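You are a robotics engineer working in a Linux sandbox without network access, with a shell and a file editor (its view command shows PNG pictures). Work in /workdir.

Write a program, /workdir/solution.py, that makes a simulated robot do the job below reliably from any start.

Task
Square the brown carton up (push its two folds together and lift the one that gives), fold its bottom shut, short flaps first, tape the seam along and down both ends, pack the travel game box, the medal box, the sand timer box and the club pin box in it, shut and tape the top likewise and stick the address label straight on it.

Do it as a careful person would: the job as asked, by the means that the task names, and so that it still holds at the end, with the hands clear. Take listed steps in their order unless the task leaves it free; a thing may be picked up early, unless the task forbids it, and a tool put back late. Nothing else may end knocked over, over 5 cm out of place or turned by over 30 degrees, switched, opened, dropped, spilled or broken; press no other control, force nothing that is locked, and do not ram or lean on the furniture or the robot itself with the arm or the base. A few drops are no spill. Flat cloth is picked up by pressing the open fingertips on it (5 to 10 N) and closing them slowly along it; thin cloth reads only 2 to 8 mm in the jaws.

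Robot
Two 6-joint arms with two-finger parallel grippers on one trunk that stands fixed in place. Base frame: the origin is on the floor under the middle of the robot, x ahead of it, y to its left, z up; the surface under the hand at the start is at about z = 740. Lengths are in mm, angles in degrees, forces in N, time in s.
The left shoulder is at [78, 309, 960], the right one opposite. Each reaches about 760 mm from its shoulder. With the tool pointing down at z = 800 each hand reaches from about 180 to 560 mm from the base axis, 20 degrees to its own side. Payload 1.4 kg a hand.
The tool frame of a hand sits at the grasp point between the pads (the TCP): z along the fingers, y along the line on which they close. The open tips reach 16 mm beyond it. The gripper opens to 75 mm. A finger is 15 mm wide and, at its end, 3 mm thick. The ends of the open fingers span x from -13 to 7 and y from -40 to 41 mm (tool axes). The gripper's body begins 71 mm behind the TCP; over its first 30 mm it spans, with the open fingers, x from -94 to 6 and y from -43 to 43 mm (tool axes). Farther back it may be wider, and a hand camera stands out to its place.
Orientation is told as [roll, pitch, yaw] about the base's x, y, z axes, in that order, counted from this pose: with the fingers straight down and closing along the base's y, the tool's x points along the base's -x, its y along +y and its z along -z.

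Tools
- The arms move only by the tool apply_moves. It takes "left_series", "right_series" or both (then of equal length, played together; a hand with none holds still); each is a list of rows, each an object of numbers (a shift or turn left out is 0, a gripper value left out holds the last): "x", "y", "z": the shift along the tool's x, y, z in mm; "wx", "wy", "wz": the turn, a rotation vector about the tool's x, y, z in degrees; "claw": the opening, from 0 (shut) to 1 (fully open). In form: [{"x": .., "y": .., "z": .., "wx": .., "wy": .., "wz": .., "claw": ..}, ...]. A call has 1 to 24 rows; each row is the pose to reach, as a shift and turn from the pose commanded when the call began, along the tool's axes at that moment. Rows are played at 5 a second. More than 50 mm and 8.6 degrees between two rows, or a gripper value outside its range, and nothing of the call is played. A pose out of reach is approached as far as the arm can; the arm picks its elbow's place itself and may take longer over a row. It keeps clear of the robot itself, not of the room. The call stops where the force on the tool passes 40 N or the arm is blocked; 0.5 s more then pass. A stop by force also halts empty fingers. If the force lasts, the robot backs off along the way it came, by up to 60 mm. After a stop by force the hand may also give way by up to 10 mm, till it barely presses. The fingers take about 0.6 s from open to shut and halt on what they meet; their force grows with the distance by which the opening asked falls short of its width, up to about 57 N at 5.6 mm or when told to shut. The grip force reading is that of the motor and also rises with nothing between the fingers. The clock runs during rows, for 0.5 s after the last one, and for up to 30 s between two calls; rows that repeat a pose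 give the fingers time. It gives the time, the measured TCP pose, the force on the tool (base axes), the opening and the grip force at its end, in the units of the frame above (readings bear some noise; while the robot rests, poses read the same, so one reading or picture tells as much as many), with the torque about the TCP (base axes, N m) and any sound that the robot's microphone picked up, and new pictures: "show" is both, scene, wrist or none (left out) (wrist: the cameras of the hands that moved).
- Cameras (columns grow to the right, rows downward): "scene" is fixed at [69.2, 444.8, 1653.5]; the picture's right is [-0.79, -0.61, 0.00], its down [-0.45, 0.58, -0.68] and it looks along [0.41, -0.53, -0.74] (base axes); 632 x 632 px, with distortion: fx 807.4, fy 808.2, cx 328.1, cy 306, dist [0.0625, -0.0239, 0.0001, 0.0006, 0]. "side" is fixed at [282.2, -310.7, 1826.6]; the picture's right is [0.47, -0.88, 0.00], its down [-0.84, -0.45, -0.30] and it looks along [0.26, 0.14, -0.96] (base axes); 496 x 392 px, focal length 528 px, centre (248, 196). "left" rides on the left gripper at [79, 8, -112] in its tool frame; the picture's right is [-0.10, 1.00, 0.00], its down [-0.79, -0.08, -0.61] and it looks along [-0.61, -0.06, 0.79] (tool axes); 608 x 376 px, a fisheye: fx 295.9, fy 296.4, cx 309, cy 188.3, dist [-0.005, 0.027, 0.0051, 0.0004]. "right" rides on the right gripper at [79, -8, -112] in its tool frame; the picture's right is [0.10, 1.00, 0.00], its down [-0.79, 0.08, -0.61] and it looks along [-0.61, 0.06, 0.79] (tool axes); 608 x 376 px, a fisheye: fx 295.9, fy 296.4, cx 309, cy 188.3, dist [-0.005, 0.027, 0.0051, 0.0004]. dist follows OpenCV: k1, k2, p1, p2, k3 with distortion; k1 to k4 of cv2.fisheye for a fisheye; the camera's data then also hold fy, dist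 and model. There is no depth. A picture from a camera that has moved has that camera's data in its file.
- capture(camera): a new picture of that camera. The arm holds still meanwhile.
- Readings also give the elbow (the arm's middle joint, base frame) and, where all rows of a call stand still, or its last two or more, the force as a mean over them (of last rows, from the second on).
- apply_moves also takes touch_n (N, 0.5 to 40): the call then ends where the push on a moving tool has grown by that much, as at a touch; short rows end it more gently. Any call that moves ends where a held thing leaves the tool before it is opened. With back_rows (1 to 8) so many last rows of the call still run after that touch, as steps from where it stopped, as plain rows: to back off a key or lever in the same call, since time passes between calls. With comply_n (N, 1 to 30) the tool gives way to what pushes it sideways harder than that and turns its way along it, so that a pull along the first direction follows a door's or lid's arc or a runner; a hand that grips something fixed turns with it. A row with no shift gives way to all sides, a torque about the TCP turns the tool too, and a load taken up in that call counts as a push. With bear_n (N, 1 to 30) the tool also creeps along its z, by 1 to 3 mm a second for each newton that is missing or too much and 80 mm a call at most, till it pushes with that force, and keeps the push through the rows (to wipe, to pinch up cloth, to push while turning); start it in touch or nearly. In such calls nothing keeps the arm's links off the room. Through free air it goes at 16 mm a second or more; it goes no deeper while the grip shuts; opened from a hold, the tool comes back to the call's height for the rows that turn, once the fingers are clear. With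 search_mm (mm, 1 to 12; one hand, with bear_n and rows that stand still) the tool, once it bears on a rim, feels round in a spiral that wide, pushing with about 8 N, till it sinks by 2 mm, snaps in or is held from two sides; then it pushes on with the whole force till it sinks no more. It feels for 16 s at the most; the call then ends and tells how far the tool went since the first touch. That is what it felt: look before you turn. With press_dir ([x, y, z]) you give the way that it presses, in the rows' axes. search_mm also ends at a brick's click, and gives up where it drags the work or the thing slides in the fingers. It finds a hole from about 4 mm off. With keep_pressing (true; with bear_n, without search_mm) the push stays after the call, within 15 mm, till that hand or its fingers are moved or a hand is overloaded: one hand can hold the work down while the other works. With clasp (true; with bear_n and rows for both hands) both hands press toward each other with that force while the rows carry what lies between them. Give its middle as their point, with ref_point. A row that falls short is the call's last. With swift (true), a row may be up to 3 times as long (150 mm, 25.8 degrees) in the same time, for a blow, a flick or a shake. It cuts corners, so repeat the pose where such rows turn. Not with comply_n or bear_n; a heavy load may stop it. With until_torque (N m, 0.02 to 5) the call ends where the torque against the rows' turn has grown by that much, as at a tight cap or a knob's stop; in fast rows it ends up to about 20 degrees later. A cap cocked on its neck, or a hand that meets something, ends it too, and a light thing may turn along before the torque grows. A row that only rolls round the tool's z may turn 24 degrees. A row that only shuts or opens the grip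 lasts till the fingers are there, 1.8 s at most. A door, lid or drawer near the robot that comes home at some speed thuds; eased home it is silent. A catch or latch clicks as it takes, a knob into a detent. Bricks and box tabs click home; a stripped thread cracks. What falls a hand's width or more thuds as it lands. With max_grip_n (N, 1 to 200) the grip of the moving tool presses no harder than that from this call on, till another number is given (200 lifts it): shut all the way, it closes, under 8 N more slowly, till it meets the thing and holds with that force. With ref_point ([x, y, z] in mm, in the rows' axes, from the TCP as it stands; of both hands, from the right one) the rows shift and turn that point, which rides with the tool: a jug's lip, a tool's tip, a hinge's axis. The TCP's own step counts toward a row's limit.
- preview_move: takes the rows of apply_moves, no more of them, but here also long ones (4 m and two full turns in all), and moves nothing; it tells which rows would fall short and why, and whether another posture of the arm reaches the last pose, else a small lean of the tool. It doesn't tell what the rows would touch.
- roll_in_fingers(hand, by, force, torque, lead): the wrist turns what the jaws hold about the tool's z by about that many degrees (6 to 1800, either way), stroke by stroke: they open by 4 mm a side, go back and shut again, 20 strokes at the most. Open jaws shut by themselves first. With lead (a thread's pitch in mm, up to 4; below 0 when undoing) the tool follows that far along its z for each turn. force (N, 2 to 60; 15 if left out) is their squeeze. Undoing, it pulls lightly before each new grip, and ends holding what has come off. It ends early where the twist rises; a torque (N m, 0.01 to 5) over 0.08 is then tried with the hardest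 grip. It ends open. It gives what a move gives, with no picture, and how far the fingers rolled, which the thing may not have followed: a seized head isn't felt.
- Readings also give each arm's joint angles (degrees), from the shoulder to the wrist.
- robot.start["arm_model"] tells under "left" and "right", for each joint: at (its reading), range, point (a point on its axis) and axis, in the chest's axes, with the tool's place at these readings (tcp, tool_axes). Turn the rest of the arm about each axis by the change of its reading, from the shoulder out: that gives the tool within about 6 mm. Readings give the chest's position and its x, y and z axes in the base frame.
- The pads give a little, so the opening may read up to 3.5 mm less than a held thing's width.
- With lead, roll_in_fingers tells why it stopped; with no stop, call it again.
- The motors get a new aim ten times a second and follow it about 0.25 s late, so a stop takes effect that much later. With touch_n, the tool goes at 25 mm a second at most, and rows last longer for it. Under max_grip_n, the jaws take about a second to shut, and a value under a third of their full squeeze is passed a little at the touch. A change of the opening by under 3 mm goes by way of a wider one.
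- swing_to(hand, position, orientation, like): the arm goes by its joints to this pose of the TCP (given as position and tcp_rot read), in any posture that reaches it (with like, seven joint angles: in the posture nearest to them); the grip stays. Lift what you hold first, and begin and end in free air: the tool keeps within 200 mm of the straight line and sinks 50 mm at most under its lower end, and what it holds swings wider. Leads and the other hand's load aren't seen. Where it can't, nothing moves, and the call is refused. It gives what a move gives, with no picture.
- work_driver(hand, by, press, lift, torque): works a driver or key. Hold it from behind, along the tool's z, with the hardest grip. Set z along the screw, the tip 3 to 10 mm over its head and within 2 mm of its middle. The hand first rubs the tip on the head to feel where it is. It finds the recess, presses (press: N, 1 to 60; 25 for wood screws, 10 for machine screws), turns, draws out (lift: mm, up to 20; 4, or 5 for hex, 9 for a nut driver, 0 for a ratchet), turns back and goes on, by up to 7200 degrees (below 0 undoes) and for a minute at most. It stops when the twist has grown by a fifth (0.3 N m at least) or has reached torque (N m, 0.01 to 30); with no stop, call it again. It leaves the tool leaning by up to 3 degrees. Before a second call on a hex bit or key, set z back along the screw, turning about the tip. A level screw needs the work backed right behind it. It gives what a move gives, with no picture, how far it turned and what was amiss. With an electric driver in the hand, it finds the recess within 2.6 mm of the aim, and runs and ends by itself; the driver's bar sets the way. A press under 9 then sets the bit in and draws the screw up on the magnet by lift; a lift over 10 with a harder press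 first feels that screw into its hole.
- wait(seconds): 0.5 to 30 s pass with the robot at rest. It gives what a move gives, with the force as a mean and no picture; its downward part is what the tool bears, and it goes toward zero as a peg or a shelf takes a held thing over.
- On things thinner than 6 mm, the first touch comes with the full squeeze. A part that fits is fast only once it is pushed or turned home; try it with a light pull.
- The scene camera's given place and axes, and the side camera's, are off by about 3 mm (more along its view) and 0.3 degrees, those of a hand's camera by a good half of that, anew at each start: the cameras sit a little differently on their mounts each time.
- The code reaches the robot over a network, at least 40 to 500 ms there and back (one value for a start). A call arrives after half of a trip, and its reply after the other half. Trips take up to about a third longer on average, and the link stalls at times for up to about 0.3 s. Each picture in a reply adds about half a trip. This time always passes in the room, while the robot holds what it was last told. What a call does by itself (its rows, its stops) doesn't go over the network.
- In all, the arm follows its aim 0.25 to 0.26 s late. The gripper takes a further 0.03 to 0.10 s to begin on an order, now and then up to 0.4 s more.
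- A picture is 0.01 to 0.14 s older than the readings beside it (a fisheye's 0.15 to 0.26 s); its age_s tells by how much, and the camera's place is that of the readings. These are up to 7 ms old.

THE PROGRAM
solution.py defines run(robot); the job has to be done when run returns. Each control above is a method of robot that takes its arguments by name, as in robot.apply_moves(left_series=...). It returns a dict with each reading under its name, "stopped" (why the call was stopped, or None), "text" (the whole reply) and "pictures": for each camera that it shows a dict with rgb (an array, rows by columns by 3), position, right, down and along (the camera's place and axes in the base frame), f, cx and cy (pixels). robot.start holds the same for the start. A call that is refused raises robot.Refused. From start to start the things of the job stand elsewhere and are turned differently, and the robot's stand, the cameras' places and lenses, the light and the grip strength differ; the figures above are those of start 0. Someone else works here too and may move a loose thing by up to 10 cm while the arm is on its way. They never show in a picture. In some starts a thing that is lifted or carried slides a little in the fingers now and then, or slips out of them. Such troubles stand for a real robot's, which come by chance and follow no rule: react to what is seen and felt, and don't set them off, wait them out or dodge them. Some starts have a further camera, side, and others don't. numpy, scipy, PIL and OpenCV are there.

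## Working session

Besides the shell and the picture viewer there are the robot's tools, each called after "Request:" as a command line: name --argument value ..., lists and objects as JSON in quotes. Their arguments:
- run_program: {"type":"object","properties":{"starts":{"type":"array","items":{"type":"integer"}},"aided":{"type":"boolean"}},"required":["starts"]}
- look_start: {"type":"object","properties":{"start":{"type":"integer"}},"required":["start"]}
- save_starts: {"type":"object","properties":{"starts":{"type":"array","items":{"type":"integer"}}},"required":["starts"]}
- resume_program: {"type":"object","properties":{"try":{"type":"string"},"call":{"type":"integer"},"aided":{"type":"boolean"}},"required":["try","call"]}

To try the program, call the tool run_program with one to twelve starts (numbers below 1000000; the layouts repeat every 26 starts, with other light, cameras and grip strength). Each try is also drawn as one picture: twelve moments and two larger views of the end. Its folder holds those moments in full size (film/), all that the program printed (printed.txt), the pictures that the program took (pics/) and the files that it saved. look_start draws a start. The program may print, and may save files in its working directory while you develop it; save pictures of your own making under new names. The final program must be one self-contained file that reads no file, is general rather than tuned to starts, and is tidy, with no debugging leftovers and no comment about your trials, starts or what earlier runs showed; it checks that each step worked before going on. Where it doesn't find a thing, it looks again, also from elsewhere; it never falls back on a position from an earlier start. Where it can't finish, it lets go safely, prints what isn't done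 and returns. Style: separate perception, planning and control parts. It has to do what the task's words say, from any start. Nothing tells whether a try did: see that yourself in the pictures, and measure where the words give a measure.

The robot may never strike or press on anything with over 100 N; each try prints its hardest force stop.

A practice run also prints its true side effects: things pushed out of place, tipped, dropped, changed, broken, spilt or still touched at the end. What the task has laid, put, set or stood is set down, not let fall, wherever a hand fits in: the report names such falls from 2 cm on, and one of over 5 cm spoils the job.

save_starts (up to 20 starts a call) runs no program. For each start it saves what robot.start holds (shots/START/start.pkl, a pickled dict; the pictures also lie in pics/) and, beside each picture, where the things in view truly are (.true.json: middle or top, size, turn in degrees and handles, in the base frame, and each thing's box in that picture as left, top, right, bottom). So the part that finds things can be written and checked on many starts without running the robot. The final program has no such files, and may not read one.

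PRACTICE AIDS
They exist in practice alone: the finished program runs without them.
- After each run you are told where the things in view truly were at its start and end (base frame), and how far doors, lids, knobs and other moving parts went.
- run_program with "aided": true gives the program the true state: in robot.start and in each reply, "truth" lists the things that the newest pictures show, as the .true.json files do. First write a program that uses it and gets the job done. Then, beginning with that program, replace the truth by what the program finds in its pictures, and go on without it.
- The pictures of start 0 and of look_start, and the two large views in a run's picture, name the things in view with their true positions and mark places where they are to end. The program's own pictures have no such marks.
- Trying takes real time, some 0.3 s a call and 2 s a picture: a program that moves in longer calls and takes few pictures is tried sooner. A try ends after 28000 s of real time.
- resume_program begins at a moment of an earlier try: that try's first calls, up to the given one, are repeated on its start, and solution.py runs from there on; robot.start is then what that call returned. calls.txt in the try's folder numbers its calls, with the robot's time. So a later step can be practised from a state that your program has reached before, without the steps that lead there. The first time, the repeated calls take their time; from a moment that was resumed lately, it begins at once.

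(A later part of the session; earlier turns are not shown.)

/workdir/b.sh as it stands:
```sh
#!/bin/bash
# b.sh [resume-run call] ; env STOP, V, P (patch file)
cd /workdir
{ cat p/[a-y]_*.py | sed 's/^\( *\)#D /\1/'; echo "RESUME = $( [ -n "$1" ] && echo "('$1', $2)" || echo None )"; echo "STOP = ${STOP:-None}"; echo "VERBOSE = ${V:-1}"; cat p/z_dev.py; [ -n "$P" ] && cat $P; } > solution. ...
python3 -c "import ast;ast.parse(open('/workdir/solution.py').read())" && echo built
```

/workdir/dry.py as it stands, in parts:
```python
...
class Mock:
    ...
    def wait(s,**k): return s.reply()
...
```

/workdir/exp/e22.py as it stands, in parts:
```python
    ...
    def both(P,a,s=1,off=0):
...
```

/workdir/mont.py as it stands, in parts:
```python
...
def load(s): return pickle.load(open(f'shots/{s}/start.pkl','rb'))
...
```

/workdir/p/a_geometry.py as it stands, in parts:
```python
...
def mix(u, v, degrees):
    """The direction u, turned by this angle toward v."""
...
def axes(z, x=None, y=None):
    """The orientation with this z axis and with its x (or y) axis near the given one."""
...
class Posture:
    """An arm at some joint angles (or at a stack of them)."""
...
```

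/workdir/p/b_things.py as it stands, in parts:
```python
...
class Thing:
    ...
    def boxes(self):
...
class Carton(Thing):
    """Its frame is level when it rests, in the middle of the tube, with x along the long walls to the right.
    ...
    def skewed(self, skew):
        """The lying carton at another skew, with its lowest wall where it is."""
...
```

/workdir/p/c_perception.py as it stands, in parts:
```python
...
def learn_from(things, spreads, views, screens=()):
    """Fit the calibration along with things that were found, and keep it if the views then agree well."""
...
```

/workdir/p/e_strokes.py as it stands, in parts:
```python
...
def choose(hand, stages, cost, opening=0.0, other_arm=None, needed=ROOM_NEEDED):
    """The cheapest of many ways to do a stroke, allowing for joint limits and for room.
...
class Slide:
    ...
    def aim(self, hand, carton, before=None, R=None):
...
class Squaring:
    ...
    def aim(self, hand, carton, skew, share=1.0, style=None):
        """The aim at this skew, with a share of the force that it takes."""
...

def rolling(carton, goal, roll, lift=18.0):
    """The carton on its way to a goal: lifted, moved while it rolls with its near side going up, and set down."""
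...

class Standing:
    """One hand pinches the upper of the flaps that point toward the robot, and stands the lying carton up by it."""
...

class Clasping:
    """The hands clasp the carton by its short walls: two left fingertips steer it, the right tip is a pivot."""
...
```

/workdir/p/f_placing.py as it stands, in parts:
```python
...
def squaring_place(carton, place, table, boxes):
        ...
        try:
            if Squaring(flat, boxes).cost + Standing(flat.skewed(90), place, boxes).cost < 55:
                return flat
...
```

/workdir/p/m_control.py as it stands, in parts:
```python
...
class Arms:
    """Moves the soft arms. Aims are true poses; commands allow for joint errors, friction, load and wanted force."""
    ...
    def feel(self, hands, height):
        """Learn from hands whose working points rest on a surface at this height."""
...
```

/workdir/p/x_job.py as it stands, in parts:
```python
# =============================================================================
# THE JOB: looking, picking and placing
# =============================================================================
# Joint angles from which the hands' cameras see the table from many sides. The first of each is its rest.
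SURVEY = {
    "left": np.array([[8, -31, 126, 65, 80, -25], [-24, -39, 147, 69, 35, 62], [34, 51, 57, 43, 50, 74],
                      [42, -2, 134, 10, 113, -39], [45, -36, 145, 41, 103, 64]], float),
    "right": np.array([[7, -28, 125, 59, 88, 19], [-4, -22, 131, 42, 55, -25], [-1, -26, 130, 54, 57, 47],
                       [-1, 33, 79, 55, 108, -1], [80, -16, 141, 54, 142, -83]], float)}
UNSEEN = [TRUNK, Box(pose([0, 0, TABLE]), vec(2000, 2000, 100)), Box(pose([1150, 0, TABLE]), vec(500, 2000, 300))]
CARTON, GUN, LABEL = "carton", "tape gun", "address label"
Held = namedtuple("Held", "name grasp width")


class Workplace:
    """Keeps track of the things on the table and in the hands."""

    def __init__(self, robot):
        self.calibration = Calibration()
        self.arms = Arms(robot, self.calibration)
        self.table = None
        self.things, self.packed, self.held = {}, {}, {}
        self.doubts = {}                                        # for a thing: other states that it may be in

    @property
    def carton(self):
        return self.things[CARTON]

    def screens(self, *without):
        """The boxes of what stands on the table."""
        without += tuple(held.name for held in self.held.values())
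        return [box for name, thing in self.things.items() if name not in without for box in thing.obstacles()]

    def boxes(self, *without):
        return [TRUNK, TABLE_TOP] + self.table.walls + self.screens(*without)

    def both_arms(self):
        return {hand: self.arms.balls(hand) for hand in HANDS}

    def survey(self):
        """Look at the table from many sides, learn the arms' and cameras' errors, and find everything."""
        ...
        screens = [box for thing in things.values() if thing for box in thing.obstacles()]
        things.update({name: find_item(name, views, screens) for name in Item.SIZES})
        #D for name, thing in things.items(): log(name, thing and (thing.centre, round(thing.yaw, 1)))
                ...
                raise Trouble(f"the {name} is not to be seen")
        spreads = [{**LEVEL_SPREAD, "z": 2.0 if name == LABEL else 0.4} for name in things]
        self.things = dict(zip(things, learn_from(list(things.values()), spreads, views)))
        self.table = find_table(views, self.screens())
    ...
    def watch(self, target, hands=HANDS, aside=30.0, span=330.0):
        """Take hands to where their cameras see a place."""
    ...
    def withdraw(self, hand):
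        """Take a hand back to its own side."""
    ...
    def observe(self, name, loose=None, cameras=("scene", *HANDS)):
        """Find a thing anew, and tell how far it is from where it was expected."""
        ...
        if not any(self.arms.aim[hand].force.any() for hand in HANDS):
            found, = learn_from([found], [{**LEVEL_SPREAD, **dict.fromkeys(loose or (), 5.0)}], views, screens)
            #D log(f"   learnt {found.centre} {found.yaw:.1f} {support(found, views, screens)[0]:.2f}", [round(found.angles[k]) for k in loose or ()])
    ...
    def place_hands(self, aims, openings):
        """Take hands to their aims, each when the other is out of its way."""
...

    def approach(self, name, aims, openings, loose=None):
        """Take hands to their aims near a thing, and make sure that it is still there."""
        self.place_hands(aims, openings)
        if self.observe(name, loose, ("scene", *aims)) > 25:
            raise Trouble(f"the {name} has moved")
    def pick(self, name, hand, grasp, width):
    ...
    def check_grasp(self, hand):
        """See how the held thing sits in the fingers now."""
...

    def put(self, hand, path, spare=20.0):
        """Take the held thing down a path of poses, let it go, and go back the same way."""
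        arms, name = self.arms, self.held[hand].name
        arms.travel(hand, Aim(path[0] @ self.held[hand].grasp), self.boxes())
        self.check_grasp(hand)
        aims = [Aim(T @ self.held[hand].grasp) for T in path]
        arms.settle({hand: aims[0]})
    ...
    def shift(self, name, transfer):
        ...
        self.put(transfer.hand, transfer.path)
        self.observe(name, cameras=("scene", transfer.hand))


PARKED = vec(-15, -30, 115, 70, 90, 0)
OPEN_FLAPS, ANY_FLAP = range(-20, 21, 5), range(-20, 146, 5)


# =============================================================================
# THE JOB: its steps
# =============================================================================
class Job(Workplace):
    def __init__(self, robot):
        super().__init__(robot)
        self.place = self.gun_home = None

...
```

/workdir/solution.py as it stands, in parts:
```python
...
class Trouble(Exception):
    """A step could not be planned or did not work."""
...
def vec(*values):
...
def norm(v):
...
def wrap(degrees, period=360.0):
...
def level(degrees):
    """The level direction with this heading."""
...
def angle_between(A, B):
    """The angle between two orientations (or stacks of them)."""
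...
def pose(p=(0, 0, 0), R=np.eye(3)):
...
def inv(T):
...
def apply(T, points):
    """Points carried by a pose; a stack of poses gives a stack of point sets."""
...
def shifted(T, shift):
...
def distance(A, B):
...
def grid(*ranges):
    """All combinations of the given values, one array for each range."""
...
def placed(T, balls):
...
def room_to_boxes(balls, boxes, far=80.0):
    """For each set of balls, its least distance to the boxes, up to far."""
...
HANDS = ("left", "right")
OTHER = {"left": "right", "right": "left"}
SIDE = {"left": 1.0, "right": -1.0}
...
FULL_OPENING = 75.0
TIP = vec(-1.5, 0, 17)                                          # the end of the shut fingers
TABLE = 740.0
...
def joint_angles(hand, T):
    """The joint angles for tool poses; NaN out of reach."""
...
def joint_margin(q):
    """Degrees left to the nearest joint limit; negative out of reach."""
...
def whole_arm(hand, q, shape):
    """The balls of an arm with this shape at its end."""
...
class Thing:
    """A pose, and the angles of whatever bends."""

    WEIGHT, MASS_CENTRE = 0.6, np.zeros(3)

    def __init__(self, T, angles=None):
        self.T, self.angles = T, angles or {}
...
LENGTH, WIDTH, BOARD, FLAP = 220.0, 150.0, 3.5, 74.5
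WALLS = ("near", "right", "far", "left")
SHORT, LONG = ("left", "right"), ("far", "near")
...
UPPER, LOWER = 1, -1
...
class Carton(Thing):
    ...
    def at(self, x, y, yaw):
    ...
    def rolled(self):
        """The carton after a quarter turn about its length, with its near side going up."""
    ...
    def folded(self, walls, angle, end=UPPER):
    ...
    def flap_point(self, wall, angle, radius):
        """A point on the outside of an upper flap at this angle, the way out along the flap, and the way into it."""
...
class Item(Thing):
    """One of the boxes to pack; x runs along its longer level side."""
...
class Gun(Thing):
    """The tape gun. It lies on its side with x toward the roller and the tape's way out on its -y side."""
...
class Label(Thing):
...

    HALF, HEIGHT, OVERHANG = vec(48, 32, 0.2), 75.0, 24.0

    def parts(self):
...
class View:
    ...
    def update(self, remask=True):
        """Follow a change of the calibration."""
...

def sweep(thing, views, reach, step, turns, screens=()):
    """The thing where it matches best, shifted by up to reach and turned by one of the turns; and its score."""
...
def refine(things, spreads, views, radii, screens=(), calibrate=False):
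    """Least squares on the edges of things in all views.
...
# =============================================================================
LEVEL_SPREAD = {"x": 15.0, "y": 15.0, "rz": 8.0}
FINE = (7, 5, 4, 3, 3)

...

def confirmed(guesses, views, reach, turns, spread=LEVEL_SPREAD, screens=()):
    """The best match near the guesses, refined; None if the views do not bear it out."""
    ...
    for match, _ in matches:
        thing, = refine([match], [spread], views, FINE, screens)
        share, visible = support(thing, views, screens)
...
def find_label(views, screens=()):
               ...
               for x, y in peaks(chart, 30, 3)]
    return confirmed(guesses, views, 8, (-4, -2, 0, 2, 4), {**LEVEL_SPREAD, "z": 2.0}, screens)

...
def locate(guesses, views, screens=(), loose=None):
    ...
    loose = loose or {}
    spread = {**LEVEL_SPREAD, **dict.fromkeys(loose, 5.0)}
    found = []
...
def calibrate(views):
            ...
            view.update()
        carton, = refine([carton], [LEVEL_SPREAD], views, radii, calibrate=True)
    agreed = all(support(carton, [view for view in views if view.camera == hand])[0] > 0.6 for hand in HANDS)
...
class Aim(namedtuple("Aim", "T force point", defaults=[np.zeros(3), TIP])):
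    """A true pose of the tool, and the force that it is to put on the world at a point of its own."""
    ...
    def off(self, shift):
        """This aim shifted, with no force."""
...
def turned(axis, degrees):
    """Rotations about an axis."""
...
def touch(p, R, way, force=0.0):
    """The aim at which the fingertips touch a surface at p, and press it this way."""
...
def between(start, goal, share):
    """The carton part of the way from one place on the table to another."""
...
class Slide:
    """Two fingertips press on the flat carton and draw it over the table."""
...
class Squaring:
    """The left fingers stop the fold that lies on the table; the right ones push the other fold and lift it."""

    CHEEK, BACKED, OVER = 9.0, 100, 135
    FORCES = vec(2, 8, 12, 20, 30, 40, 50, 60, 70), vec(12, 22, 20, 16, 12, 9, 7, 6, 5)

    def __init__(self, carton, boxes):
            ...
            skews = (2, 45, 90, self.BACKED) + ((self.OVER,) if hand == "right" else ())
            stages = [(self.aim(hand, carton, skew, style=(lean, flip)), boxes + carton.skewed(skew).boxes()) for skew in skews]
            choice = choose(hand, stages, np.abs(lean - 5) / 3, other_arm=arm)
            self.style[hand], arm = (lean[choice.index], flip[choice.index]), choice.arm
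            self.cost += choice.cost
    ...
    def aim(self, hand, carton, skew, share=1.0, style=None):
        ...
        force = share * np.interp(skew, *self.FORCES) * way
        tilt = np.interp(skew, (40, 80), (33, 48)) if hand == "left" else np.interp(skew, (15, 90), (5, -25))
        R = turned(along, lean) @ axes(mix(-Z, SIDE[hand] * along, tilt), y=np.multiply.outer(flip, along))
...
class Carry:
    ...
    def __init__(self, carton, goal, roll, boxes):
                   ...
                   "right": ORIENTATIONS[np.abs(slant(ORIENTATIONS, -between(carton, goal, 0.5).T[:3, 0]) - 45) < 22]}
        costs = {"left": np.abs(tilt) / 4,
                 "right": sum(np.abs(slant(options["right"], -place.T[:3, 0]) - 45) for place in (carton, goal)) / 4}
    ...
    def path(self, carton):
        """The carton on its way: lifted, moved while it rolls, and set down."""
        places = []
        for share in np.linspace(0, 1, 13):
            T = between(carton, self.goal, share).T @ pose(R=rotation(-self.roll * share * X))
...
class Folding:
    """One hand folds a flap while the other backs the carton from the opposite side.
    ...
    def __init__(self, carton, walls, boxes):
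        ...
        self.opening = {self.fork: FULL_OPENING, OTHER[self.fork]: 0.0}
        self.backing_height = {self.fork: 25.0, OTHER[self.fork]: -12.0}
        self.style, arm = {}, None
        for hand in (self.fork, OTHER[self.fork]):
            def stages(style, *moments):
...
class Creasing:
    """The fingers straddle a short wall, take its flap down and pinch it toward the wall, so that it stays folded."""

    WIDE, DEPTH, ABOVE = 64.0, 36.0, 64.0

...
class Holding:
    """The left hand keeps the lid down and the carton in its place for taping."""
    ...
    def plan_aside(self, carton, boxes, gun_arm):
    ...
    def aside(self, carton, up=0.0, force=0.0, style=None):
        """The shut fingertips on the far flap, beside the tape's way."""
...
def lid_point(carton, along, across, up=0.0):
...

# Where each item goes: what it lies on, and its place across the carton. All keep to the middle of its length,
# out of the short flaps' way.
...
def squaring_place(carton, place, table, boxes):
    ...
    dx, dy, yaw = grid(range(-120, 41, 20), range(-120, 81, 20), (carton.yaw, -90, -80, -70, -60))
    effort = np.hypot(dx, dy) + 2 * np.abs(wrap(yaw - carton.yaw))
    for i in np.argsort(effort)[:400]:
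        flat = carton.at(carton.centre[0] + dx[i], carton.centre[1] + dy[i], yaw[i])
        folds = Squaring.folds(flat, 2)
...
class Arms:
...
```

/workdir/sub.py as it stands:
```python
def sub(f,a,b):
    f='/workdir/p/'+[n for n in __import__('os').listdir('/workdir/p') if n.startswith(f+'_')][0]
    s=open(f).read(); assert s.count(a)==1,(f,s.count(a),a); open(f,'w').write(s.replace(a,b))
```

```bash
cd /workdir; python3 - <<'EOF'
import sys; sys.path.insert(0,'/workdir')
from sub import sub
s=open('/workdir/p/e_strokes.py').read()
a=s.index('class Standing:'); b=s.index('class Clasping:')
open('/workdir/exp/standing.py','w').write(s[a:b])
open('/workdir/p/e_strokes.py','w').write(s[:a]+s[b:])
sub('f','Standing(flat.skewed(90), place, boxes)','Clasping(flat.skewed(90), place, 90, boxes)')
EOF
cat > t_st.py <<'EOF'
exec(open('t_p1.py').read().split("if __name__")[0])
for W in ((410,-170,-57),(440,-230,-57)):
  c=up(*W,0)
  for p in ((365,-267,-89),(533,-302,-92),(409,-196,-80),(500,-220,-60),(450,-260,-70),(430,-170,-57)):
    k=Carton(*p).skewed(90); cl=object.__new__(Clasping); path=rolling(k,c,90); places=[path[0], *path[1:-1:4], path[-1]]; o=[]
    for spin in range(0,360,15):
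        tilt=np.arange(-60,61,10.); line=mix(Y,Z,spin+0*tilt); R=axes(mix(X,np.cross(X,line),tilt),y=line)
        st=[(cl.aim('left',pl,R=R),B+pl.boxes()) for pl in places]+[(cl.aim('left',pl,back=30,R=R),B) for pl in (path[0],path[-1])]
        try: ch=choose('left',st,np.abs(tilt)/4,60); o.append(f"{spin}:{tilt[ch.index]:.0f}/{ch.cost:.0f}")
        except Trouble: pass
    print(W,p,*o)
EOF
OMP_NUM_THREADS=1 timeout 200 python3 t_st.py | sed 's/np.float64//g'; cat exp/e12.py exp/e29.py exp/e30.py | cut -c1-240
```

```text
(410, -170, -57) (365, -267, -89) 15:-30/10 30:-30/8 45:-30/8
(410, -170, -57) (533, -302, -92) 15:-30/10 30:-30/8 45:-20/5 60:-20/5 75:-20/5 90:-20/16
(410, -170, -57) (409, -196, -80) 15:-30/10 30:-30/8 45:-30/13
(410, -170, -57) (500, -220, -60) 15:-30/10 30:-30/8 45:-30/8 60:-30/26
(410, -170, -57) (450, -260, -70) 15:-30/10 30:-30/8 45:-30/8 60:-30/33
(410, -170, -57) (430, -170, -57) 15:-30/10 30:-30/14
(440, -230, -57) (365, -267, -89) 0:-40/26 15:-30/8 30:-20/5 45:-30/8
(440, -230, -57) (533, -302, -92) 15:-30/8 30:-20/5 45:-20/5 60:-20/5 75:-10/3 90:-10/7
(440, -230, -57) (409, -196, -80) 0:-40/26 15:-30/8 30:-20/7 45:-30/13
(440, -230, -57) (500, -220, -60) 0:-40/26 15:-30/8 30:-30/8 45:-30/8 60:-30/26
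(440, -230, -57) (450, -260, -70) 0:-40/26 15:-30/8 30:-20/6 45:-30/8 60:-30/33
(440, -230, -57) (430, -170, -57) 0:-40/26 15:-30/8 30:-30/14
def run(robot):
    g = Rig(robot, state=(21,44))
    KEY=["wall","flap"]
    def L(K,f=0,off=0): return two_tip(K,45,-28,f=f,off=off)
    def R(K,f=0,off=0):
        n=-K[:3,0]
        return tip(apply(K,[113.5+off,0,0]),n*0.62+vec(0.55,0,-0.55),x=[-1,0,0],point=vec(0,0,17),force=n*f)
    K0=Kpose(386,-246,-89,0,818.5)
    up=lambda a,d:Aim(shifted(a.T,d*Z),a.force,a.point)
    g.joints(left=up(L(K0,0,60),100).T,right=up(R(K0,0,60),110).T,claw={"left":0.8,"right":0})
    g.go(left=L(K0,0,25),right=R(K0,0,25),hold=1); g.tell("pre")
    g.go(left=L(K0,0,2),right=R(K0,0,2),step=8); 
    g.go(left=L(K0,5),right=R(K0,5),step=5,hold=2); g.tell("clasp"); g.look("side",KEY)
    Ks=[Kpose(386,-246,-89,0,850),Kpose(386,-150,-90,0,900)]
    g.go(left=[L(K,5) for K in Ks],right=[R(K,5) for K in Ks],step=15,hold=1); g.tell("lift"); g.look("side",KEY)
    Ks=[Kpose(386,-150,-90,p,900) for p in range(6,91,6)]
    g.go(left=[L(K,5) for K in Ks],right=[R(K,5) for K in Ks],step=15,hold=1); g.tell("turn"); g.look("side",KEY); g.look("scene",KEY)
    K=Kpose(386,-150,-90,90,863)
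    g.go(left=L(K,5),right=R(K,5),step=8,hold=1); g.tell("down"); g.look("side",KEY)
    g.go(left=[L(K,0),L(K,0,30)],right=[R(K,0),R(K,0,30)],step=8); g.look("side",KEY); g.look("scene",KEY)
    print([t for t in g.seen["truth"] if "carton" in t["name"]])
def run(robot):
    g = Rig(robot)
    BX=STUFF19[:4]+[(pose([561,70,777]),vec(59,60,38))]+STUFF19[5:]+GUN19
    def L(p,az,pitch,s,f=0): return tip(p,level(az)*cos(pitch)-Z*sin(pitch),y=s*Z,force=-Z*f,point=vec(-2,0,16))
    for pitch in (0,10,20,30):
        print(pitch,[(int(joint_margin("left",L((x,y,815),0,pitch,s).T))) for x,y in ((494,70),(520,200),(640,70),(540,-40)) for s in (1,-1)],
          [int(boxes_distance(np.vstack([placed(L((494,70,815),0,pitch,s).T,hand_balls("left",20)),solve_arms("left",L((494,70,815),0,pitch,s).T)[1]])[None],BX[:4]+TRUNK)[0]) for s in (1,-1)])
    S=1;PI=20
    travel(g,"right",viewpoint("right",(470,-170,860),(490,70,815),floor=800)[1],BX,1)
    travel(g,"left",L((455,70,819),0,PI,S).T,BX,0.3); g.tell("pre",["left"]); g.look("right",["label"]); g.look("left")
    g.go(left=L((494,70,815),0,PI,S),step=8,hold=2); g.tell("in",["left"]); g.look("right",["label"])
    g.grip("left",0); g.tell("shut",["left"]); g.look("right",["label"]); g.look("left")
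    g.go(left=L((490,70,835),0,PI,S),step=5,hold=2); g.tell("up",["left"]); g.look("right",["label"])
    g.go(left=L((470,70,860),0,PI,S),step=5,hold=2); g.tell("up",["left"]); g.look("right",["label"])
    g.go(left=L((440,70,900),0,PI,S),step=8,hold=2); g.tell("up",["left"]); g.look("right",["label"]); g.look("left")
def run(robot):
    g = Rig(robot,state=(41,16))
    BX=STUFF19+GUN19+[(pose([385,-260,746]),vec(125,185,7))]
    def L(p,az,pitch,s=1,f=0): return tip(p,level(az)*cos(pitch)-Z*sin(pitch),y=s*Z,force=-Z*f,point=vec(-2,0,16))
    az=-60; d=level(az); p=vec(440,-230,752); K=["label"]
    R=lambda s,z,f=0,n=0: tip(p+d*s+Z*z+level(az+90)*n,[0.3,0.5,-0.8],x=[-1,0,0],force=-Z*f,point=vec(0,0,17))
    travel(g,"right",R(60,50).T,BX,0)
    travel(g,"left",L(p+Z*70,az,35).T,BX); g.look("right",K)
    g.go(left=L(p+Z*40-d*5,az,35),step=6,hold=1); g.look("right",K)
    g.go(left=L(p+Z*8,az,35),step=6,hold=1); g.tell("down",["left"]); g.look("right",K)
    g.go(right=[R(60,5),R(60,0,5)],step=8,hold=2); g.tell("press"); g.look("right",K)
    g.grip("left",0.12); g.look("right",K)
    g.go(left=L(p+Z*10-d*35,az,35),step=5,hold=1); g.tell("out"); g.look("right",K)
    g.go(left=L(p+Z*60-d*80,az,35),step=15,hold=1); g.look("right",K)
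    g.go(right=[R(60,0),R(60,30)],step=8); g.look("right",K)
    g.go(right=[R(40,5),R(40,0,4),R(-8,0,4),R(-8,0),R(-8,40)],step=8); g.look("right",K); g.look("side",K); g.look("left")
```

```bash
cd /workdir; cat > /tmp/e3.py <<'EOF'
import sys; sys.path.insert(0,'/workdir')
from sub import sub
s=open('/workdir/p/x_job.py').read()
a=s.index('PARKED = '); head=s[:a]
open('/workdir/p/x_job.py','w').write(head.rstrip('\n')+'\n\n\n')
open('/workdir/p/y_steps.py','w').write('''# =============================================================================
# THE JOB: its steps
# =============================================================================
OPEN_FLAPS, ANY_FLAP = range(-20, 21, 5), range(-20, 146, 5)


def flaps(walls, values):
    return {(wall, UPPER): values for wall in walls}


class Job(Workplace):
    def __init__(self, robot):
        super().__init__(robot)
        self.place = self.gun_home = None
        self.rolls = self.seams = 0

    def flap(self, wall):
        return self.carton.angles[wall, UPPER]

    def lay_out(self):
        """Choose where to work, clear that part of the table, and bring the flat carton to where it can be squared."""
        fixed = self.boxes(CARTON, *Item.SIZES)
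        self.place = work_place(self.carton, self.things[LABEL], self.table, fixed)
        for _ in range(4):
            flat = squaring_place(self.carton, self.place, self.table, fixed)
            #D log("place", self.place.centre, round(self.place.yaw), "flat", flat.centre, round(flat.yaw))
            self.clear(squaring_zones(self.carton, flat, self.place) + [work_zone(self.place)])
            if distance(flat.T, self.carton.T) + abs(flat.yaw - self.carton.yaw) < 0.1:
                return
            self.slide(flat)
        raise Trouble("the flat carton does not get to its place")

    def slide(self, goal):
        arms, plan = self.arms, Slide(self.carton, goal, self.boxes(CARTON))
        self.approach(CARTON, {hand: plan.aim(hand, self.carton).off(40 * Z) for hand in HANDS}, dict.fromkeys(HANDS, 0))
        start = self.carton
        arms.move({hand: [plan.aim(hand, start).off(3 * Z), plan.aim(hand, start)] for hand in HANDS}, step=12, rest=1)
        self.things[CARTON], self.doubts[CARTON] = goal, [start]
        count = math.ceil((distance(start.T, goal.T) + 1.5 * abs(goal.yaw - start.yaw)) / 25)
        for k in range(count + 1):
            here, there = between(start, goal, min(k, count - 1) / count), between(start, goal, min(k + 1, count) / count)
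            arms.servo({hand: plan.aim(hand, there, here) for hand in HANDS}, firm=False)
        arms.move({hand: [plan.aim(hand, goal).off(up * Z) for up in (0, 40)] for hand in HANDS}, step=12)
        self.observe(CARTON)

    def square(self):
        """Push the folds together, lift the one that gives, and bend the walls past square so that they stay."""
        if self.carton.angles["skew"] < 10:
            self.lay_out()
        arms, plan = self.arms, Squaring(self.carton, self.boxes(CARTON))
        skew = self.carton.angles["skew"]
        outward = {hand: -SIDE[hand] * self.carton.T[:3, 0] for hand in HANDS}
        self.approach(CARTON, {hand: plan.aim(hand, self.carton, skew).off(14 * outward[hand] + 40 * Z) for hand in HANDS},
                      dict.fromkeys(HANDS, 0))
        carton = self.carton

        def aims(skew, share=1.0, back=0.0):
            planned = {hand: plan.aim(hand, carton, skew, share) for hand in HANDS}
            return {hand: aim._replace(T=shifted(aim.T, back * outward[hand])) for hand, aim in planned.items()}

        beside = aims(skew, 0, 12)
        arms.settle({hand: aim.off(8 * Z) for hand, aim in beside.items()})
        if skew < 10:
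            arms.move({hand: touch(apply(aim.T, TIP) * [1, 1, 0] + TABLE * Z, aim.T[:3, :3], -Z, 3) for hand, aim in beside.items()},
                      step=6, rest=2)
            #D log("   rise", [round(arms.point(hand)[2] - TABLE, 1) for hand in HANDS])
            arms.feel(HANDS, TABLE)
        arms.move({hand: aim.off(0 * Z) for hand, aim in aims(skew, 0, 10).items()}, step=6)
        arms.move(aims(skew, 0.25), step=4)
        self.doubts[CARTON] = [carton.skewed(60)]
        for group in ((2,), (5, 8), (12, 20), (30, 40, 50), (60, 70, 80, 90), (plan.BACKED,)):
            series = [aims(angle) for angle in group if angle >= skew]
            if series:
                arms.move({hand: [both[hand] for both in series] for hand in HANDS}, step=8)
                #D log("   square", group, *[(arms.miss(h), arms.push(h)) for h in HANDS])
        arms.move({"left": [arms.aim["left"].off(0 * Z), arms.aim["left"].off(70 * outward["left"] + 60 * Z)]}, step=15)
        arms.move({"right": [aims(angle)["right"] for angle in range(plan.BACKED + 5, plan.OVER + 1, 5)]}, step=10)
        #D log("   over", arms.miss("right"), arms.push("right")); arms.look("scene"); log("   ", truth_of(CARTON))
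        arms.wait(55)
        arms.move({"right": [aims(angle, 0.5)["right"] for angle in range(plan.OVER, 90, -5)]}, step=10)
        arms.move({"right": [arms.aim["right"].off(shift) for shift in (12 * outward["right"] + 2 * Z, 30 * outward["right"] + 35 * Z)]}, step=6)
        self.things[CARTON], self.doubts[CARTON] = carton.skewed(88), [carton]
        self.watch(self.carton.centre)
        self.observe(CARTON, {"skew": range(64, 113, 6)})
        if self.carton.angles["skew"] < 80:
            raise Trouble("the carton does not stay square")

    def carry(self, roll):
        """Clasp the carton and set it down at the work place, after a quarter turn if asked."""
        arms, plan = self.arms, Clasping(self.carton, self.place, roll, self.boxes(CARTON))
        self.approach(CARTON, {hand: plan.aim(hand, self.carton, back=30) for hand in HANDS}, {"left": plan.OPENING, "right": 0})
        start, path = self.carton, rolling(self.carton, self.place, roll)
        arms.settle({hand: plan.aim(hand, start, back=12) for hand in HANDS})
        arms.move({hand: [plan.aim(hand, start, back=2), plan.aim(hand, start, 1)] for hand in HANDS}, step=5, rest=1)
        #D log("   clasp", *[(arms.miss(h), arms.push(h)) for h in HANDS])
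        end = (start.rolled() if roll else start).at(*self.place.centre[:2], self.place.yaw)
        self.things[CARTON], self.doubts[CARTON] = end, [start, start.at(*end.centre[:2], end.yaw)]
        for k in range(1, len(path) - 1, 2):
            arms.servo({hand: [plan.aim(hand, place, 1) for place in path[max(k - 1, 1):k + 1]] for hand in HANDS}, 15, 0.5, firm=False)
            #D log("   roll", k, *[(arms.miss(h), arms.push(h)) for h in HANDS]); k % 4 == 1 and (arms.look("scene"), log("      ", path[k].centre, truth_of(CARTON)))
        arms.move({hand: plan.aim(hand, path[-1], 1)._replace(T=shifted(plan.aim(hand, path[-1]).T, -4 * Z)) for hand in HANDS}, step=8, rest=1)
        #D log("   down", *[(arms.miss(h), arms.push(h)) for h in HANDS])
        arms.move({hand: [plan.aim(hand, path[-1], back=back) for back in (0, 30)] for hand in HANDS}, step=8)
        self.watch(self.carton.centre)
        self.observe(CARTON, {} if self.seams else {"skew": range(72, 109, 6)})
        self.rolls += self.carton.lying != start.lying

    def turn(self, rolls):
        """Roll the carton on until it has made this many quarter turns, and have it at the work place."""
        for _ in range(3):
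            if self.rolls < rolls:
                self.carry(90)
        if self.rolls < rolls:
            raise Trouble("the carton does not turn over")
        self.centre()

    def centre(self):
        if norm((self.carton.centre - self.place.centre)[:2]) + 2.5 * abs(wrap(self.carton.yaw - self.place.yaw)) > 45:
            self.clear([work_zone(self.place)])
            self.carry(0)

    def fold(self, walls):
        """Fold two opposite flaps so far that they stay well inward."""
        if min(map(self.flap, walls)) > 35:
            return
        self.centre()
        arms, plan = self.arms, Folding(self.carton, walls, self.boxes(CARTON))
        pushers = [hand for hand in (OTHER[plan.fork], plan.fork) if self.flap(plan.wall[hand]) <= 35]
        self.approach(CARTON, plan.aims(pushers[0], self.carton, 0, back=25), plan.opening, flaps(walls, ANY_FLAP))
        for pusher in pushers:
            self.push_flap(plan, pusher)
        arms.move({hand: arms.aim[hand].off(-15 * self.carton.flap_point(wall, 0, 0)[2] + 25 * Z) for hand, wall in plan.wall.items()}, 15)
        self.watch(lid_point(self.carton, 0, 0))
        self.observe(CARTON, flaps(walls, ANY_FLAP))
        if min(map(self.flap, walls)) <= 35:
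            raise Trouble("a flap does not stay folded")

    def push_flap(self, plan, pusher):
        arms, carton, wall = self.arms, self.carton, plan.wall[pusher]
        start = self.flap(wall)
        arms.bias.update(dict.fromkeys(HANDS, 0 * Z))
        arms.servo(plan.aims(pusher, carton, min(start, 0), back=18), step=15)
        arms.servo(plan.aims(pusher, carton, start, back=4))
        arms.servo(plan.aims(pusher, carton, start + 3, 0.5))
        angle = start + 8
        for _ in range(22):
            misses = arms.servo(plan.aims(pusher, carton, angle, min(1, 0.5 + (angle - start) / 30)))
            #D log("   fold", round(angle), *[(misses[h], arms.push(h)) for h in HANDS])
            if angle >= plan.last:
                break
            if misses[pusher] @ carton.flap_point(wall, angle, 0)[2] < 6:
                angle = min(plan.last, angle + (7 if angle < 20 else 11))
        arms.wait(10)
        #D arms.look("scene"); log("      ", truth_of(CARTON))
        back = [plan.aims(pusher, carton, a) for a in np.arange(angle, 19, -10)] + [plan.aims(pusher, carton, 0, back=18)]
        arms.move({hand: [both[hand] for both in back] for hand in HANDS}, step=15, rest=1)
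        self.things[CARTON] = carton.folded([wall], 0.58 * angle)

    def crease(self, wall):
        """Pinch a short flap to its wall, so that it stays level."""
        arms, plan = self.arms, Creasing(self.carton, wall, self.boxes(CARTON), self.both_arms())
        hand = plan.hand
        self.approach(CARTON, {hand: plan.aim(self.carton, plan.ABOVE, plan.WIDE, 8)}, {hand: plan.WIDE})
        carton = self.carton
        arms.settle({hand: plan.aim(carton, plan.ABOVE - 10, plan.WIDE, 8)})
        for height, force in ((25, 3), (0, 5), (-20, 5), (-plan.DEPTH, 4)):
            arms.servo({hand: plan.aim(carton, height, plan.WIDE, 8 if height >= 0 else 4, force)}, 10, 0.5)
            #D log("   crease", height, arms.miss(hand), arms.push(hand))
        for opening, force in ((50, 3), (36, 2), (24, 1), (plan.NARROW, 0)):
            arms.move({hand: plan.aim(carton, -plan.DEPTH, opening, 3.5, force)}, rest=1, openings={hand: opening}, max_grip_n=25)
        #D log("   pinch", arms.miss(hand), arms.push(hand), arms.opening(hand)); arms.look("scene"); log("      ", truth_of(CARTON))
        arms.wait(12)
        arms.move({hand: plan.aim(carton, -plan.DEPTH, 40, 6)}, rest=1, openings={hand: 40}, max_grip_n=200)
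        arms.move({hand: plan.aim(carton, plan.ABOVE, 40, 8)}, step=15)
        self.things[CARTON] = carton.folded([wall], 92)

    def fold_short_flaps(self):
        self.fold(SHORT)
        for wall in SHORT:
            if self.flap(wall) < 84:
                self.crease(wall)
        self.watch(lid_point(self.carton, 0, 0))
        self.observe(CARTON, flaps(SHORT, ANY_FLAP))
        if min(map(self.flap, SHORT)) < 80:
            raise Trouble("a short flap does not stay down")

    def ready_gun(self):
        """Have the gun lie so that the right hand can take it for taping."""
        gun = self.things[GUN]
        self.gun_home = self.gun_home or gun
        if min(joint_margin(joint_angles("right", shifted(gun.T @ TAPING_GRASP, up * Z))) for up in (0, 50)) < 6:
            self.shift(GUN, turning_gun(gun, self.table, self.boxes(GUN), [work_zone(self.place)], self.both_arms()))

    def tape(self):
        """Hold the long flaps down, and run the gun up one end, along the seam and down the other end."""
        arms = self.arms
        self.centre()
        self.ready_gun()
        plan = Holding(self.carton, self.boxes(CARTON))
        self.watch(lid_point(self.carton, 0, 0), ["right"])
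        self.approach(CARTON, {"left": plan.across(self.carton, 70)}, {"left": FULL_OPENING}, cameras=HANDS)
        carton = self.carton
        arms.settle({"left": plan.across(carton, 62)})
        for up, force in ((45, 1), (30, 4), (15, 6), (0, 8), (0, 13)):
            arms.servo({"left": plan.across(carton, up, force)}, gain=0.5, firm=False)
        #D log("   hold", arms.miss("left"), arms.push("left"))
        self.doubts[CARTON], self.things[CARTON] = [carton], carton.folded(WALLS, 90)
        self.observe(CARTON, flaps(LONG, range(60, 101, 4)))
        if min(map(self.flap, LONG)) < 78:
            raise Trouble("the long flaps do not go down")
        carton = self.things[CARTON] = self.carton.folded(WALLS, 90)
        self.pick(GUN, "right", TAPING_GRASP, Gun.HANDLE_WIDTH)
        self.check_grasp("right")
        self.lay_tape(plan, carton)
        self.seams += 1
        self.put_back("right")

    def lay_tape(self, plan, carton):
        arms = self.arms

        def roller(*place):
            return roller_aim(carton, self.held["right"].grasp, *place)

        def stroke(*places, **options):
            arms.sounds = ""
            arms.servo({"right": [roller(*place) for place in places]}, 6, 0.6, firm=False, spin=4, **options)
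            #D log("   tape", places[-1], arms.miss("right"), arms.push("right"), arms.miss("left"))
            return arms.sounds

        beside = [(20, 12, 0), (100, 12, 0), (100, 12, 30), (100, 12, 52), (132, 12, 52), (126, -60, 52), (130, -60, 35)]
        gun_arm = whole_arm("right", joint_angles("right", np.array([roller(*place).T for place in beside])), arms.shape("right"))
        plan.plan_aside(carton, self.boxes(CARTON), np.vstack(gun_arm))
        arms.travel("right", roller(-170, -55, 0), self.boxes())
        self.check_grasp("right")
        arms.settle({"right": roller(-145, -55, 0)})
        stroke((-130, -55, 0), (-126, -55, 0, (5, 0)), rest=2)
        heard = stroke((-126, -30, 0, (5, 1))) + stroke((-126, -8, 0, (4, 1)), (-126, 5, 0, (0, 1)), (-124, 24, 0, (0, 1)), rest=1)
        if "rip" not in heard:
            raise Trouble("the tape does not take on the carton's end")
        stroke((-100, 24, 0, (1, 0)), (-95, 12.5, 0, (1, 0)), (-95, 12.5, 0, (1, -6)), rest=1)
        for along in (-60, -20, 20):
            stroke((along, 12.5, 0, (1, -6)))
        held = arms.aim["left"]
        arms.move({"left": [held.off(0 * Z), held.off(30 * Z - 30 * carton.T[:3, 0])]}, step=10)
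        arms.travel("left", plan.aside(carton, 25), self.boxes(), 0)
        for along in (60, 100):
            stroke((along, 12.5, 0, (1, -6)))
        arms.servo({"left": plan.aside(carton, 10)})
        arms.move({"left": [plan.aside(carton), plan.aside(carton, 0, 15)]}, step=8, rest=1)
        stroke((100, 12.5, 52, (0, -4)))
        stroke((102, 12.5, 52), (110, 16, 52), (132, 12, 52), (132, -15, 52), rest=1)
        stroke((126, -15, 52), (126, -15, 52, (-5.5, 0)))
        heard = "".join(stroke((126, up, 52, (-5.5, -1))) for up in (-30, -45, -62))
        for lean in range(45, 9, -5):
            if "snap" not in heard:
                heard += stroke((126 + max(0, 37 - lean) * 0.35, -62, lean, (-5.5, 0)))
                last = lean
        if "snap" not in heard:
            raise Trouble("the tape does not cut")
        arms.move({"right": [roller(140, -62, last), roller(170, -55, last), roller(170, 50, last)]}, step=12)
        held = arms.aim["left"]
        arms.move({"left": [held.off(0 * Z), held.off(25 * Z), held.off(35 * Z + 50 * carton.T[:3, 1])]}, step=15)

    def pack(self, name):
        """Put an item in its slot, by way of other places on the table if no hand can do it at once."""
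        self.centre()
        for _ in range(4):
            transfer, final = packing(self.things[name], self.carton, self.packed, self.table, self.boxes(name, CARTON), self.both_arms())
            #D log("   packing", transfer.hand, final, round(transfer.cost), transfer.path[-1][:3, 3])
            if final:
                break
            self.shift(name, transfer)
        else:
            raise Trouble(f"no hand can take the {name} for packing")
        self.pick(name, transfer.hand, transfer.grasp, transfer.width)
        self.put(transfer.hand, transfer.path, spare=8, into=CARTON)
        self.observe(name, cameras=("scene", "side", transfer.hand))
        if np.any(np.abs(apply(inv(self.carton.T), self.things[name].centre)[:2]) > [LENGTH / 2, WIDTH / 2]):
            raise Trouble(f"the {name} is not in the carton")
        self.packed[name] = self.things.pop(name)

    def return_gun(self):
        gun, home = self.things[GUN], self.gun_home
        if distance(gun.T, home.T) > 25 or angle_between(gun.T, home.T) > 15:
            self.shift(GUN, homing(gun, home, self.boxes(GUN), self.both_arms()))

    def label(self):
        """Take the label from the feeder, lay it on the lid and dab it down."""
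        self.centre()
        arms, plan = self.arms, Labelling(self.things[LABEL], self.carton, self.boxes(LABEL, CARTON))
        self.watch(self.things[LABEL].centre, ["right"])
        self.approach(LABEL, {"left": plan.take(self.things[LABEL].T, 45)}, {"left": plan.OPENING}, {"z": 2.0}, HANDS)
        T = self.things[LABEL].T
        arms.settle({"left": plan.take(T, 28)})
        arms.move({"left": plan.take(T)}, step=8, rest=2)
        arms.grip("left", 0)
        arms.move({"left": [plan.take(shifted(T, up * Z), back) for up, back in ((20, 4), (45, 24), (75, 35))]}, step=6)
        #D arms.look("left", "right"); log(truth_of(LABEL))
        arms.load["left"] = Load(placed(inv(plan.take(T).T) @ T, body(self.things[LABEL]) + [0, 0, -8, 0]))
        self.approach(CARTON, {"right": plan.press(self.carton, 30, 0, 55), "left": plan.lay(self.carton, 70)}, dict.fromkeys(HANDS, 0))
        carton, arms.load["left"] = self.carton, Load()
        arms.settle({"left": plan.lay(carton, 48, -6), "right": plan.press(carton, 30, 0, 55)})
        arms.move({"left": [plan.lay(carton, 33, -6), plan.lay(carton, 8)]}, step=6, rest=1)
        self.dab(plan, carton, 30, 0, lift=False)
        arms.grip("left", 9)
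        arms.move({"left": plan.lay(carton, 10, 35)}, step=5)
        arms.move({"left": plan.lay(carton, 60, 80)}, step=15)
        arms.move({"right": [plan.press(carton, 30, 0), plan.press(carton, 30, 0, 12)]}, step=8)
        for along, across in ((12, 0), (-12, 0), (-36, 0), (-36, 18), (-36, -18), (38, -18), (38, 18)):
            self.dab(plan, carton, along, across)
        self.watch(lid_point(carton, 0, 0), ["right"])
        #D arms.look("right", "scene"); log(truth_of(LABEL), plan.goal(carton)[:3, 3], carton.yaw)

    def dab(self, plan, carton, along, across, lift=True):
        way = [(12, 0), (0, 0), (0, 5), (0, 5), (0, 5), (0, 0), (12, 0)]
        self.arms.move({"right": [plan.press(carton, along, across, *stage) for stage in way[:None if lift else 5]]}, step=10)

    def finish(self):
        for hand in HANDS:
            self.withdraw(hand)

    def steps(self):
        def shut(end):
            return [(f"fold the short flaps of the {end}", self.fold_short_flaps),
                    (f"fold the long flaps of the {end}", lambda: self.fold(LONG)), (f"tape the {end}", self.tape)]

        return [("find the things", self.survey), ("square the carton up", self.square),
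                ("stand it bottom up", lambda: self.turn(1)), *shut("bottom"), ("turn it over", lambda: self.turn(3)),
                *[(f"pack the {name}", lambda name=name: self.pack(name)) for name in Item.SIZES], *shut("top"),
                ("put the tape gun back", self.return_gun), ("stick the label on", self.label), ("take the hands clear", self.finish)]


''')
sub('x','''UNSEEN = [''','''PARKED = vec(-15, -30, 115, 70, 90, 0)
UNSEEN = [''')
sub('x','''    def approach(self, name, aims, openings, loose=None):''','''    def approach(self, name, aims, openings, loose=None, cameras=None):''')
sub('x','("scene", *aims)) > 25','("scene", *(cameras or aims))) > 25')
sub('x','''    def put(self, hand, path, spare=20.0):
        """Take the held thing down a path of poses, let it go, and go back the same way."""
        arms, name = self.arms, self.held[hand].name
        arms.travel(hand, Aim(path[0] @ self.held[hand].grasp), self.boxes())
        self.check_grasp(hand)
''','''    def put(self, hand, path, spare=20.0, into=None):
        """Take the held thing down a path of poses, let it go, and go back the same way. The path may lead into a thing."""
        arms, name = self.arms, self.held[hand].name
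        above = {hand: Aim(path[0] @ self.held[hand].grasp)}
        if into:
            path = inv(self.things[into].T) @ path
            self.approach(into, above, {hand: None}, cameras=HANDS)
            path = self.things[into].T @ path
        else:
            self.place_hands(above, {hand: None})
        self.check_grasp(hand)
''')
sub('x','''        self.observe(name, cameras=("scene", transfer.hand))
''','''        self.observe(name, cameras=("scene", transfer.hand))

    def put_back(self, hand):
        """Put the held thing down where it was taken."""
        T = self.things[self.held[hand].name].T
        self.put(hand, np.array([shifted(T, 45 * Z), T]))

    def clear(self, zones):
        """Take the items out of some zones."""
        for name in Item.SIZES:
            item = self.things.get(name)
            if item and room_to_boxes(placed(item.T, body(item)), zones) < 0:
                self.shift(name, parking(item, self.table, self.boxes(name), zones, self.both_arms()))
''')
sub('x','spreads = [{**LEVEL_SPREAD, "z": 2.0 if name == LABEL else 0.4} for name in things]\n        self.things = dict(zip(things, learn_from(list(things.values()), spreads, views)))',
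    'self.things = dict(zip(things, learn_from(list(things.values()), [thing.SPREAD for thing in things.values()], views)))')
sub('x','[{**LEVEL_SPREAD, **dict.fromkeys(loose or (), 5.0)}]','[{**found.SPREAD, **dict.fromkeys(loose or (), 5.0)}]')
sub('y',', {"z": 2.0}, HANDS)',', cameras=HANDS)')
sub('b','''    WEIGHT, MASS_CENTRE = 0.6, np.zeros(3)
''','''    WEIGHT, MASS_CENTRE = 0.6, np.zeros(3)
    SPREAD = {"x": 15.0, "y": 15.0, "rz": 8.0}                  # what may differ from a good guess, and by how much
''')
sub('b','''    HALF, HEIGHT, OVERHANG = vec(48, 32, 0.2), 75.0, 24.0
''','''    HALF, HEIGHT, SPREAD = vec(48, 32, 0.2), 75.0, {**Thing.SPREAD, "z": 1.5}
''')
sub('c','LEVEL_SPREAD = {"x": 15.0, "y": 15.0, "rz": 8.0}\n','')
sub('c','turns, spread=LEVEL_SPREAD, screens=()','turns, screens=()')
sub('c','refine([match], [spread], views','refine([match], [match.SPREAD], views')
sub('c','{**LEVEL_SPREAD, "z": 2.0}, screens)','screens)')
sub('c','{**LEVEL_SPREAD, **dict.fromkeys(loose, 5.0)}','{**guesses[0].SPREAD, **dict.fromkeys(loose, 5.0)}')
sub('c','[LEVEL_SPREAD], views, radii','[carton.SPREAD], views, radii')
# strokes
sub('e','CHEEK, BACKED, OVER = 9.0, 100, 135','CHEEK, BACKED, OVER = 9.0, 100, 140')
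sub('e','vec(12, 22, 20, 16, 12, 9, 7, 6, 5)','vec(12, 16, 15, 12, 9, 7, 6, 5, 5)')
sub('e','np.interp(skew, (15, 90), (5, -25))','np.interp(skew, (15, 90), (12, -25))')
sub('e','''for skew in skews]
            choice''','''for skew in skews]
            stages.append((stages[0][0].off(40 * Z - 16 * SIDE[hand] * carton.T[:3, 0]), boxes))
            choice''')
sub('e','''costs = {"left": np.abs(tilt) / 4,''','''costs = {"left": np.abs(tilt) / 4 + np.abs(wrap(spin - 90, 180)) / 8,''')
sub('e','''def rolling(carton, goal, roll, lift=18.0):''','''def rolling(carton, goal, roll):''')
sub('e','''    places = []
    for share in np.linspace(0, 1, 13):''','''    places, lift = [], 18.0 if roll else 2.0
    for share in np.linspace(0, 1, 13):''')
sub('e','WIDE, DEPTH, ABOVE = 64.0, 36.0, 64.0','WIDE, NARROW, DEPTH, ABOVE = 64.0, 14.0, 36.0, 64.0')
sub('e','''        self.backing_height = {self.fork: 25.0, OTHER[self.fork]: -12.0}
''','''        self.backing_height = {self.fork: 25.0 if carton.angles[self.wall[self.fork], UPPER] < 12 else -12.0, OTHER[self.fork]: -12.0}
''')
sub('f','''# Where each item goes''','''def homing(gun, home, boxes, arms):
    """A transfer that lays the gun at its own place, or close to it."""
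    x, y, yaw = grid((-15, 0, 15), (-15, 0, 15), (-8, 0, 8))
    places = home.T @ pose(np.column_stack([x, y, 0 * x]), turned(Z, yaw))
    return transfer(gun, onto_table(places, np.hypot(x, y) / 3 + np.abs(yaw) / 2), boxes, arms, ["right"])


# Where each item goes''')
sub('f','''    effort = np.hypot(dx, dy) + 2 * np.abs(wrap(yaw - carton.yaw))
''','''    effort = np.hypot(dx, dy) + 2 * np.abs(wrap(yaw - carton.yaw))
    effort[effort < 30] *= 20
''')
sub('f','''            if Squaring(flat, boxes).cost + Clasping(flat.skewed(90), place, 90, boxes).cost < 55:''','''            if Squaring(flat, boxes).cost + Clasping(flat.skewed(90), place, 90, boxes).cost < (55 if effort[i] else 70):''')
EOF
python3 /tmp/e3.py; grep -n "LEVEL_SPREAD\|OVERHANG" p/*.py; ./b.sh; cat dry.py | head -30; python3 -m pyflakes solution.py 2>&1 | head
```

```text
built
import os,sys,runpy,tempfile
import numpy as np
os.chdir(tempfile.mkdtemp())
ns={}
src=open('/workdir/solution.py').read().replace('_LOG = open("log.txt", "a")','_LOG = open("/workdir/dry.log","w")')
exec(compile(src,'/workdir/solution.py','exec'),ns)
class Mock:
    def __init__(s):
        import pickle; s.start=pickle.load(open('/workdir/shots/19/start.pkl','rb')); s.rows=0
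    def reply(s): return dict(s.start,stopped=None,text='time')
    def apply_moves(s,**k):
        for h in ('left_series','right_series'):
            p=np.zeros(6)
            for r in k.get(h,[]):
                q=np.array([r[a] for a in ('x','y','z','wx','wy','wz')]); assert np.linalg.norm((q-p)[:3])<50,(h,q-p); p=q
        return s.reply()
    def wait(s,**k): return s.reply()
    def capture(s,camera): return s.reply()
ns['run'](Mock()); print('dry ok')
python3.13: No module named pyflakes
```

```bash
cd /workdir; cat > dry.py <<'EOF'
exec(open('/workdir/t_plan.py').read().split("def one(")[0])
import traceback
def log(*a):
    if VERB: print(*a)
def truth_of(n): return ''
class Mock:
    Refused=KeyError
    def __init__(s): s.start=pickle.load(open('/workdir/shots/19/start.pkl','rb')); s.state={**s.start,'stopped':None,'text':'heard rip snap'}; s.n=0; s.t=0; s.pics=0
    def apply_moves(s,**k): s.n+=1; s.t+=.7+.2*len(k.get('left_series') or k['right_series']); return s.state
    def wait(s,seconds): s.n+=1; s.t+=seconds; return s.state
_play=Arms.play
def play(self,paths,openings=None,**o):
    _play(self,paths,openings,**o); st=self.robot.state
    for h in paths: st[h+'_joint angles']=np.insert(joint_angles(h,self.aim[h].T),2,0)
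    for h,w in (openings or {}).items(): st[h+'_width']=max(w,self.robot.between.get(h,0) if w==0 else 0)
Arms.play=play
def look(self,*c,**k): self.robot.pics+=len(c); return []
Arms.look=look; Arms.feel=lambda *a:None
def observe(self,name,loose=None,cameras=('scene',*HANDS)): self.arms.look(*cameras); return 0
Workplace.observe=observe; Workplace.check_grasp=lambda s,h:None
_pick=Workplace.pick
def pick(self,name,hand,grasp,width,*a,**k):
    self.arms.robot.between={hand:width}; _pick(self,name,hand,grasp,width,*a,**k); self.arms.robot.between={}
    OUT.append(f"{name[:2]}{hand[0].upper()}")
Workplace.pick=pick
_slide=Job.slide
def slide(self,goal): OUT.append('S'+P(self.carton.T)+P(goal.T)); _slide(self,goal)
Job.slide=slide
if os.path.exists('/workdir/dry_patch.py'): exec(open('/workdir/dry_patch.py').read())
def one(s):
    global OUT
    OUT=[f'{s:2d}']; t0=time.process_time(); r=Mock(); r.between={}; job=Job(r); th,job.table=layout(s)
    job.things={CARTON:th['carton'],GUN:th['gun'],LABEL:th['label'],**{n:th[n] for n in Item.SIZES}}
    for h in HANDS: job.arms.travel(h,Aim(Posture(h,SURVEY[h][0]).tool),UNSEEN,opening=0)
    for name,step in job.steps()[1:]:
        try: step()
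        except Exception as e:
            tb=traceback.extract_tb(e.__traceback__)
            OUT.append(f'FAIL [{name}] {e!r} '+'>'.join(f"{f.name}" for f in tb[1:])+f":{tb[-1].lineno}"); break
    print(OUT[0],job.place and P(job.place.T),*OUT[1:],f'| {r.n} calls {r.pics} pics {r.t:.0f}s cpu {time.process_time()-t0:.0f}',flush=True); return job
VERB=len(sys.argv)>2
if __name__=='__main__':
    for s in eval(sys.argv[1]): one(s)
EOF
OMP_NUM_THREADS=1 timeout 280 python3 dry.py '[19,1,2]'
```

```text
19 (410,-170, -57) trL S(385,-260, -90)(405,-260, -80) FAIL [fold the short flaps of the bottom] Trouble('the right hand has no room or no reach') fold_short_flaps>crease>__init__>cheapest>cheapest><lambda>>choose:65 | 96 calls 35 pics 249s cpu 2
 1 (410,-170, -57) FAIL [fold the short flaps of the bottom] Trouble('the right hand has no room or no reach') fold_short_flaps>crease>__init__>cheapest>cheapest><lambda>>choose:65 | 76 calls 25 pics 214s cpu 2
 2 (410,-170, -57) trL meL FAIL [fold the short flaps of the bottom] Trouble('the right hand has no room or no reach') fold_short_flaps>crease>__init__>cheapest>cheapest><lambda>>choose:65 | 100 calls 33 pics 259s cpu 2
```

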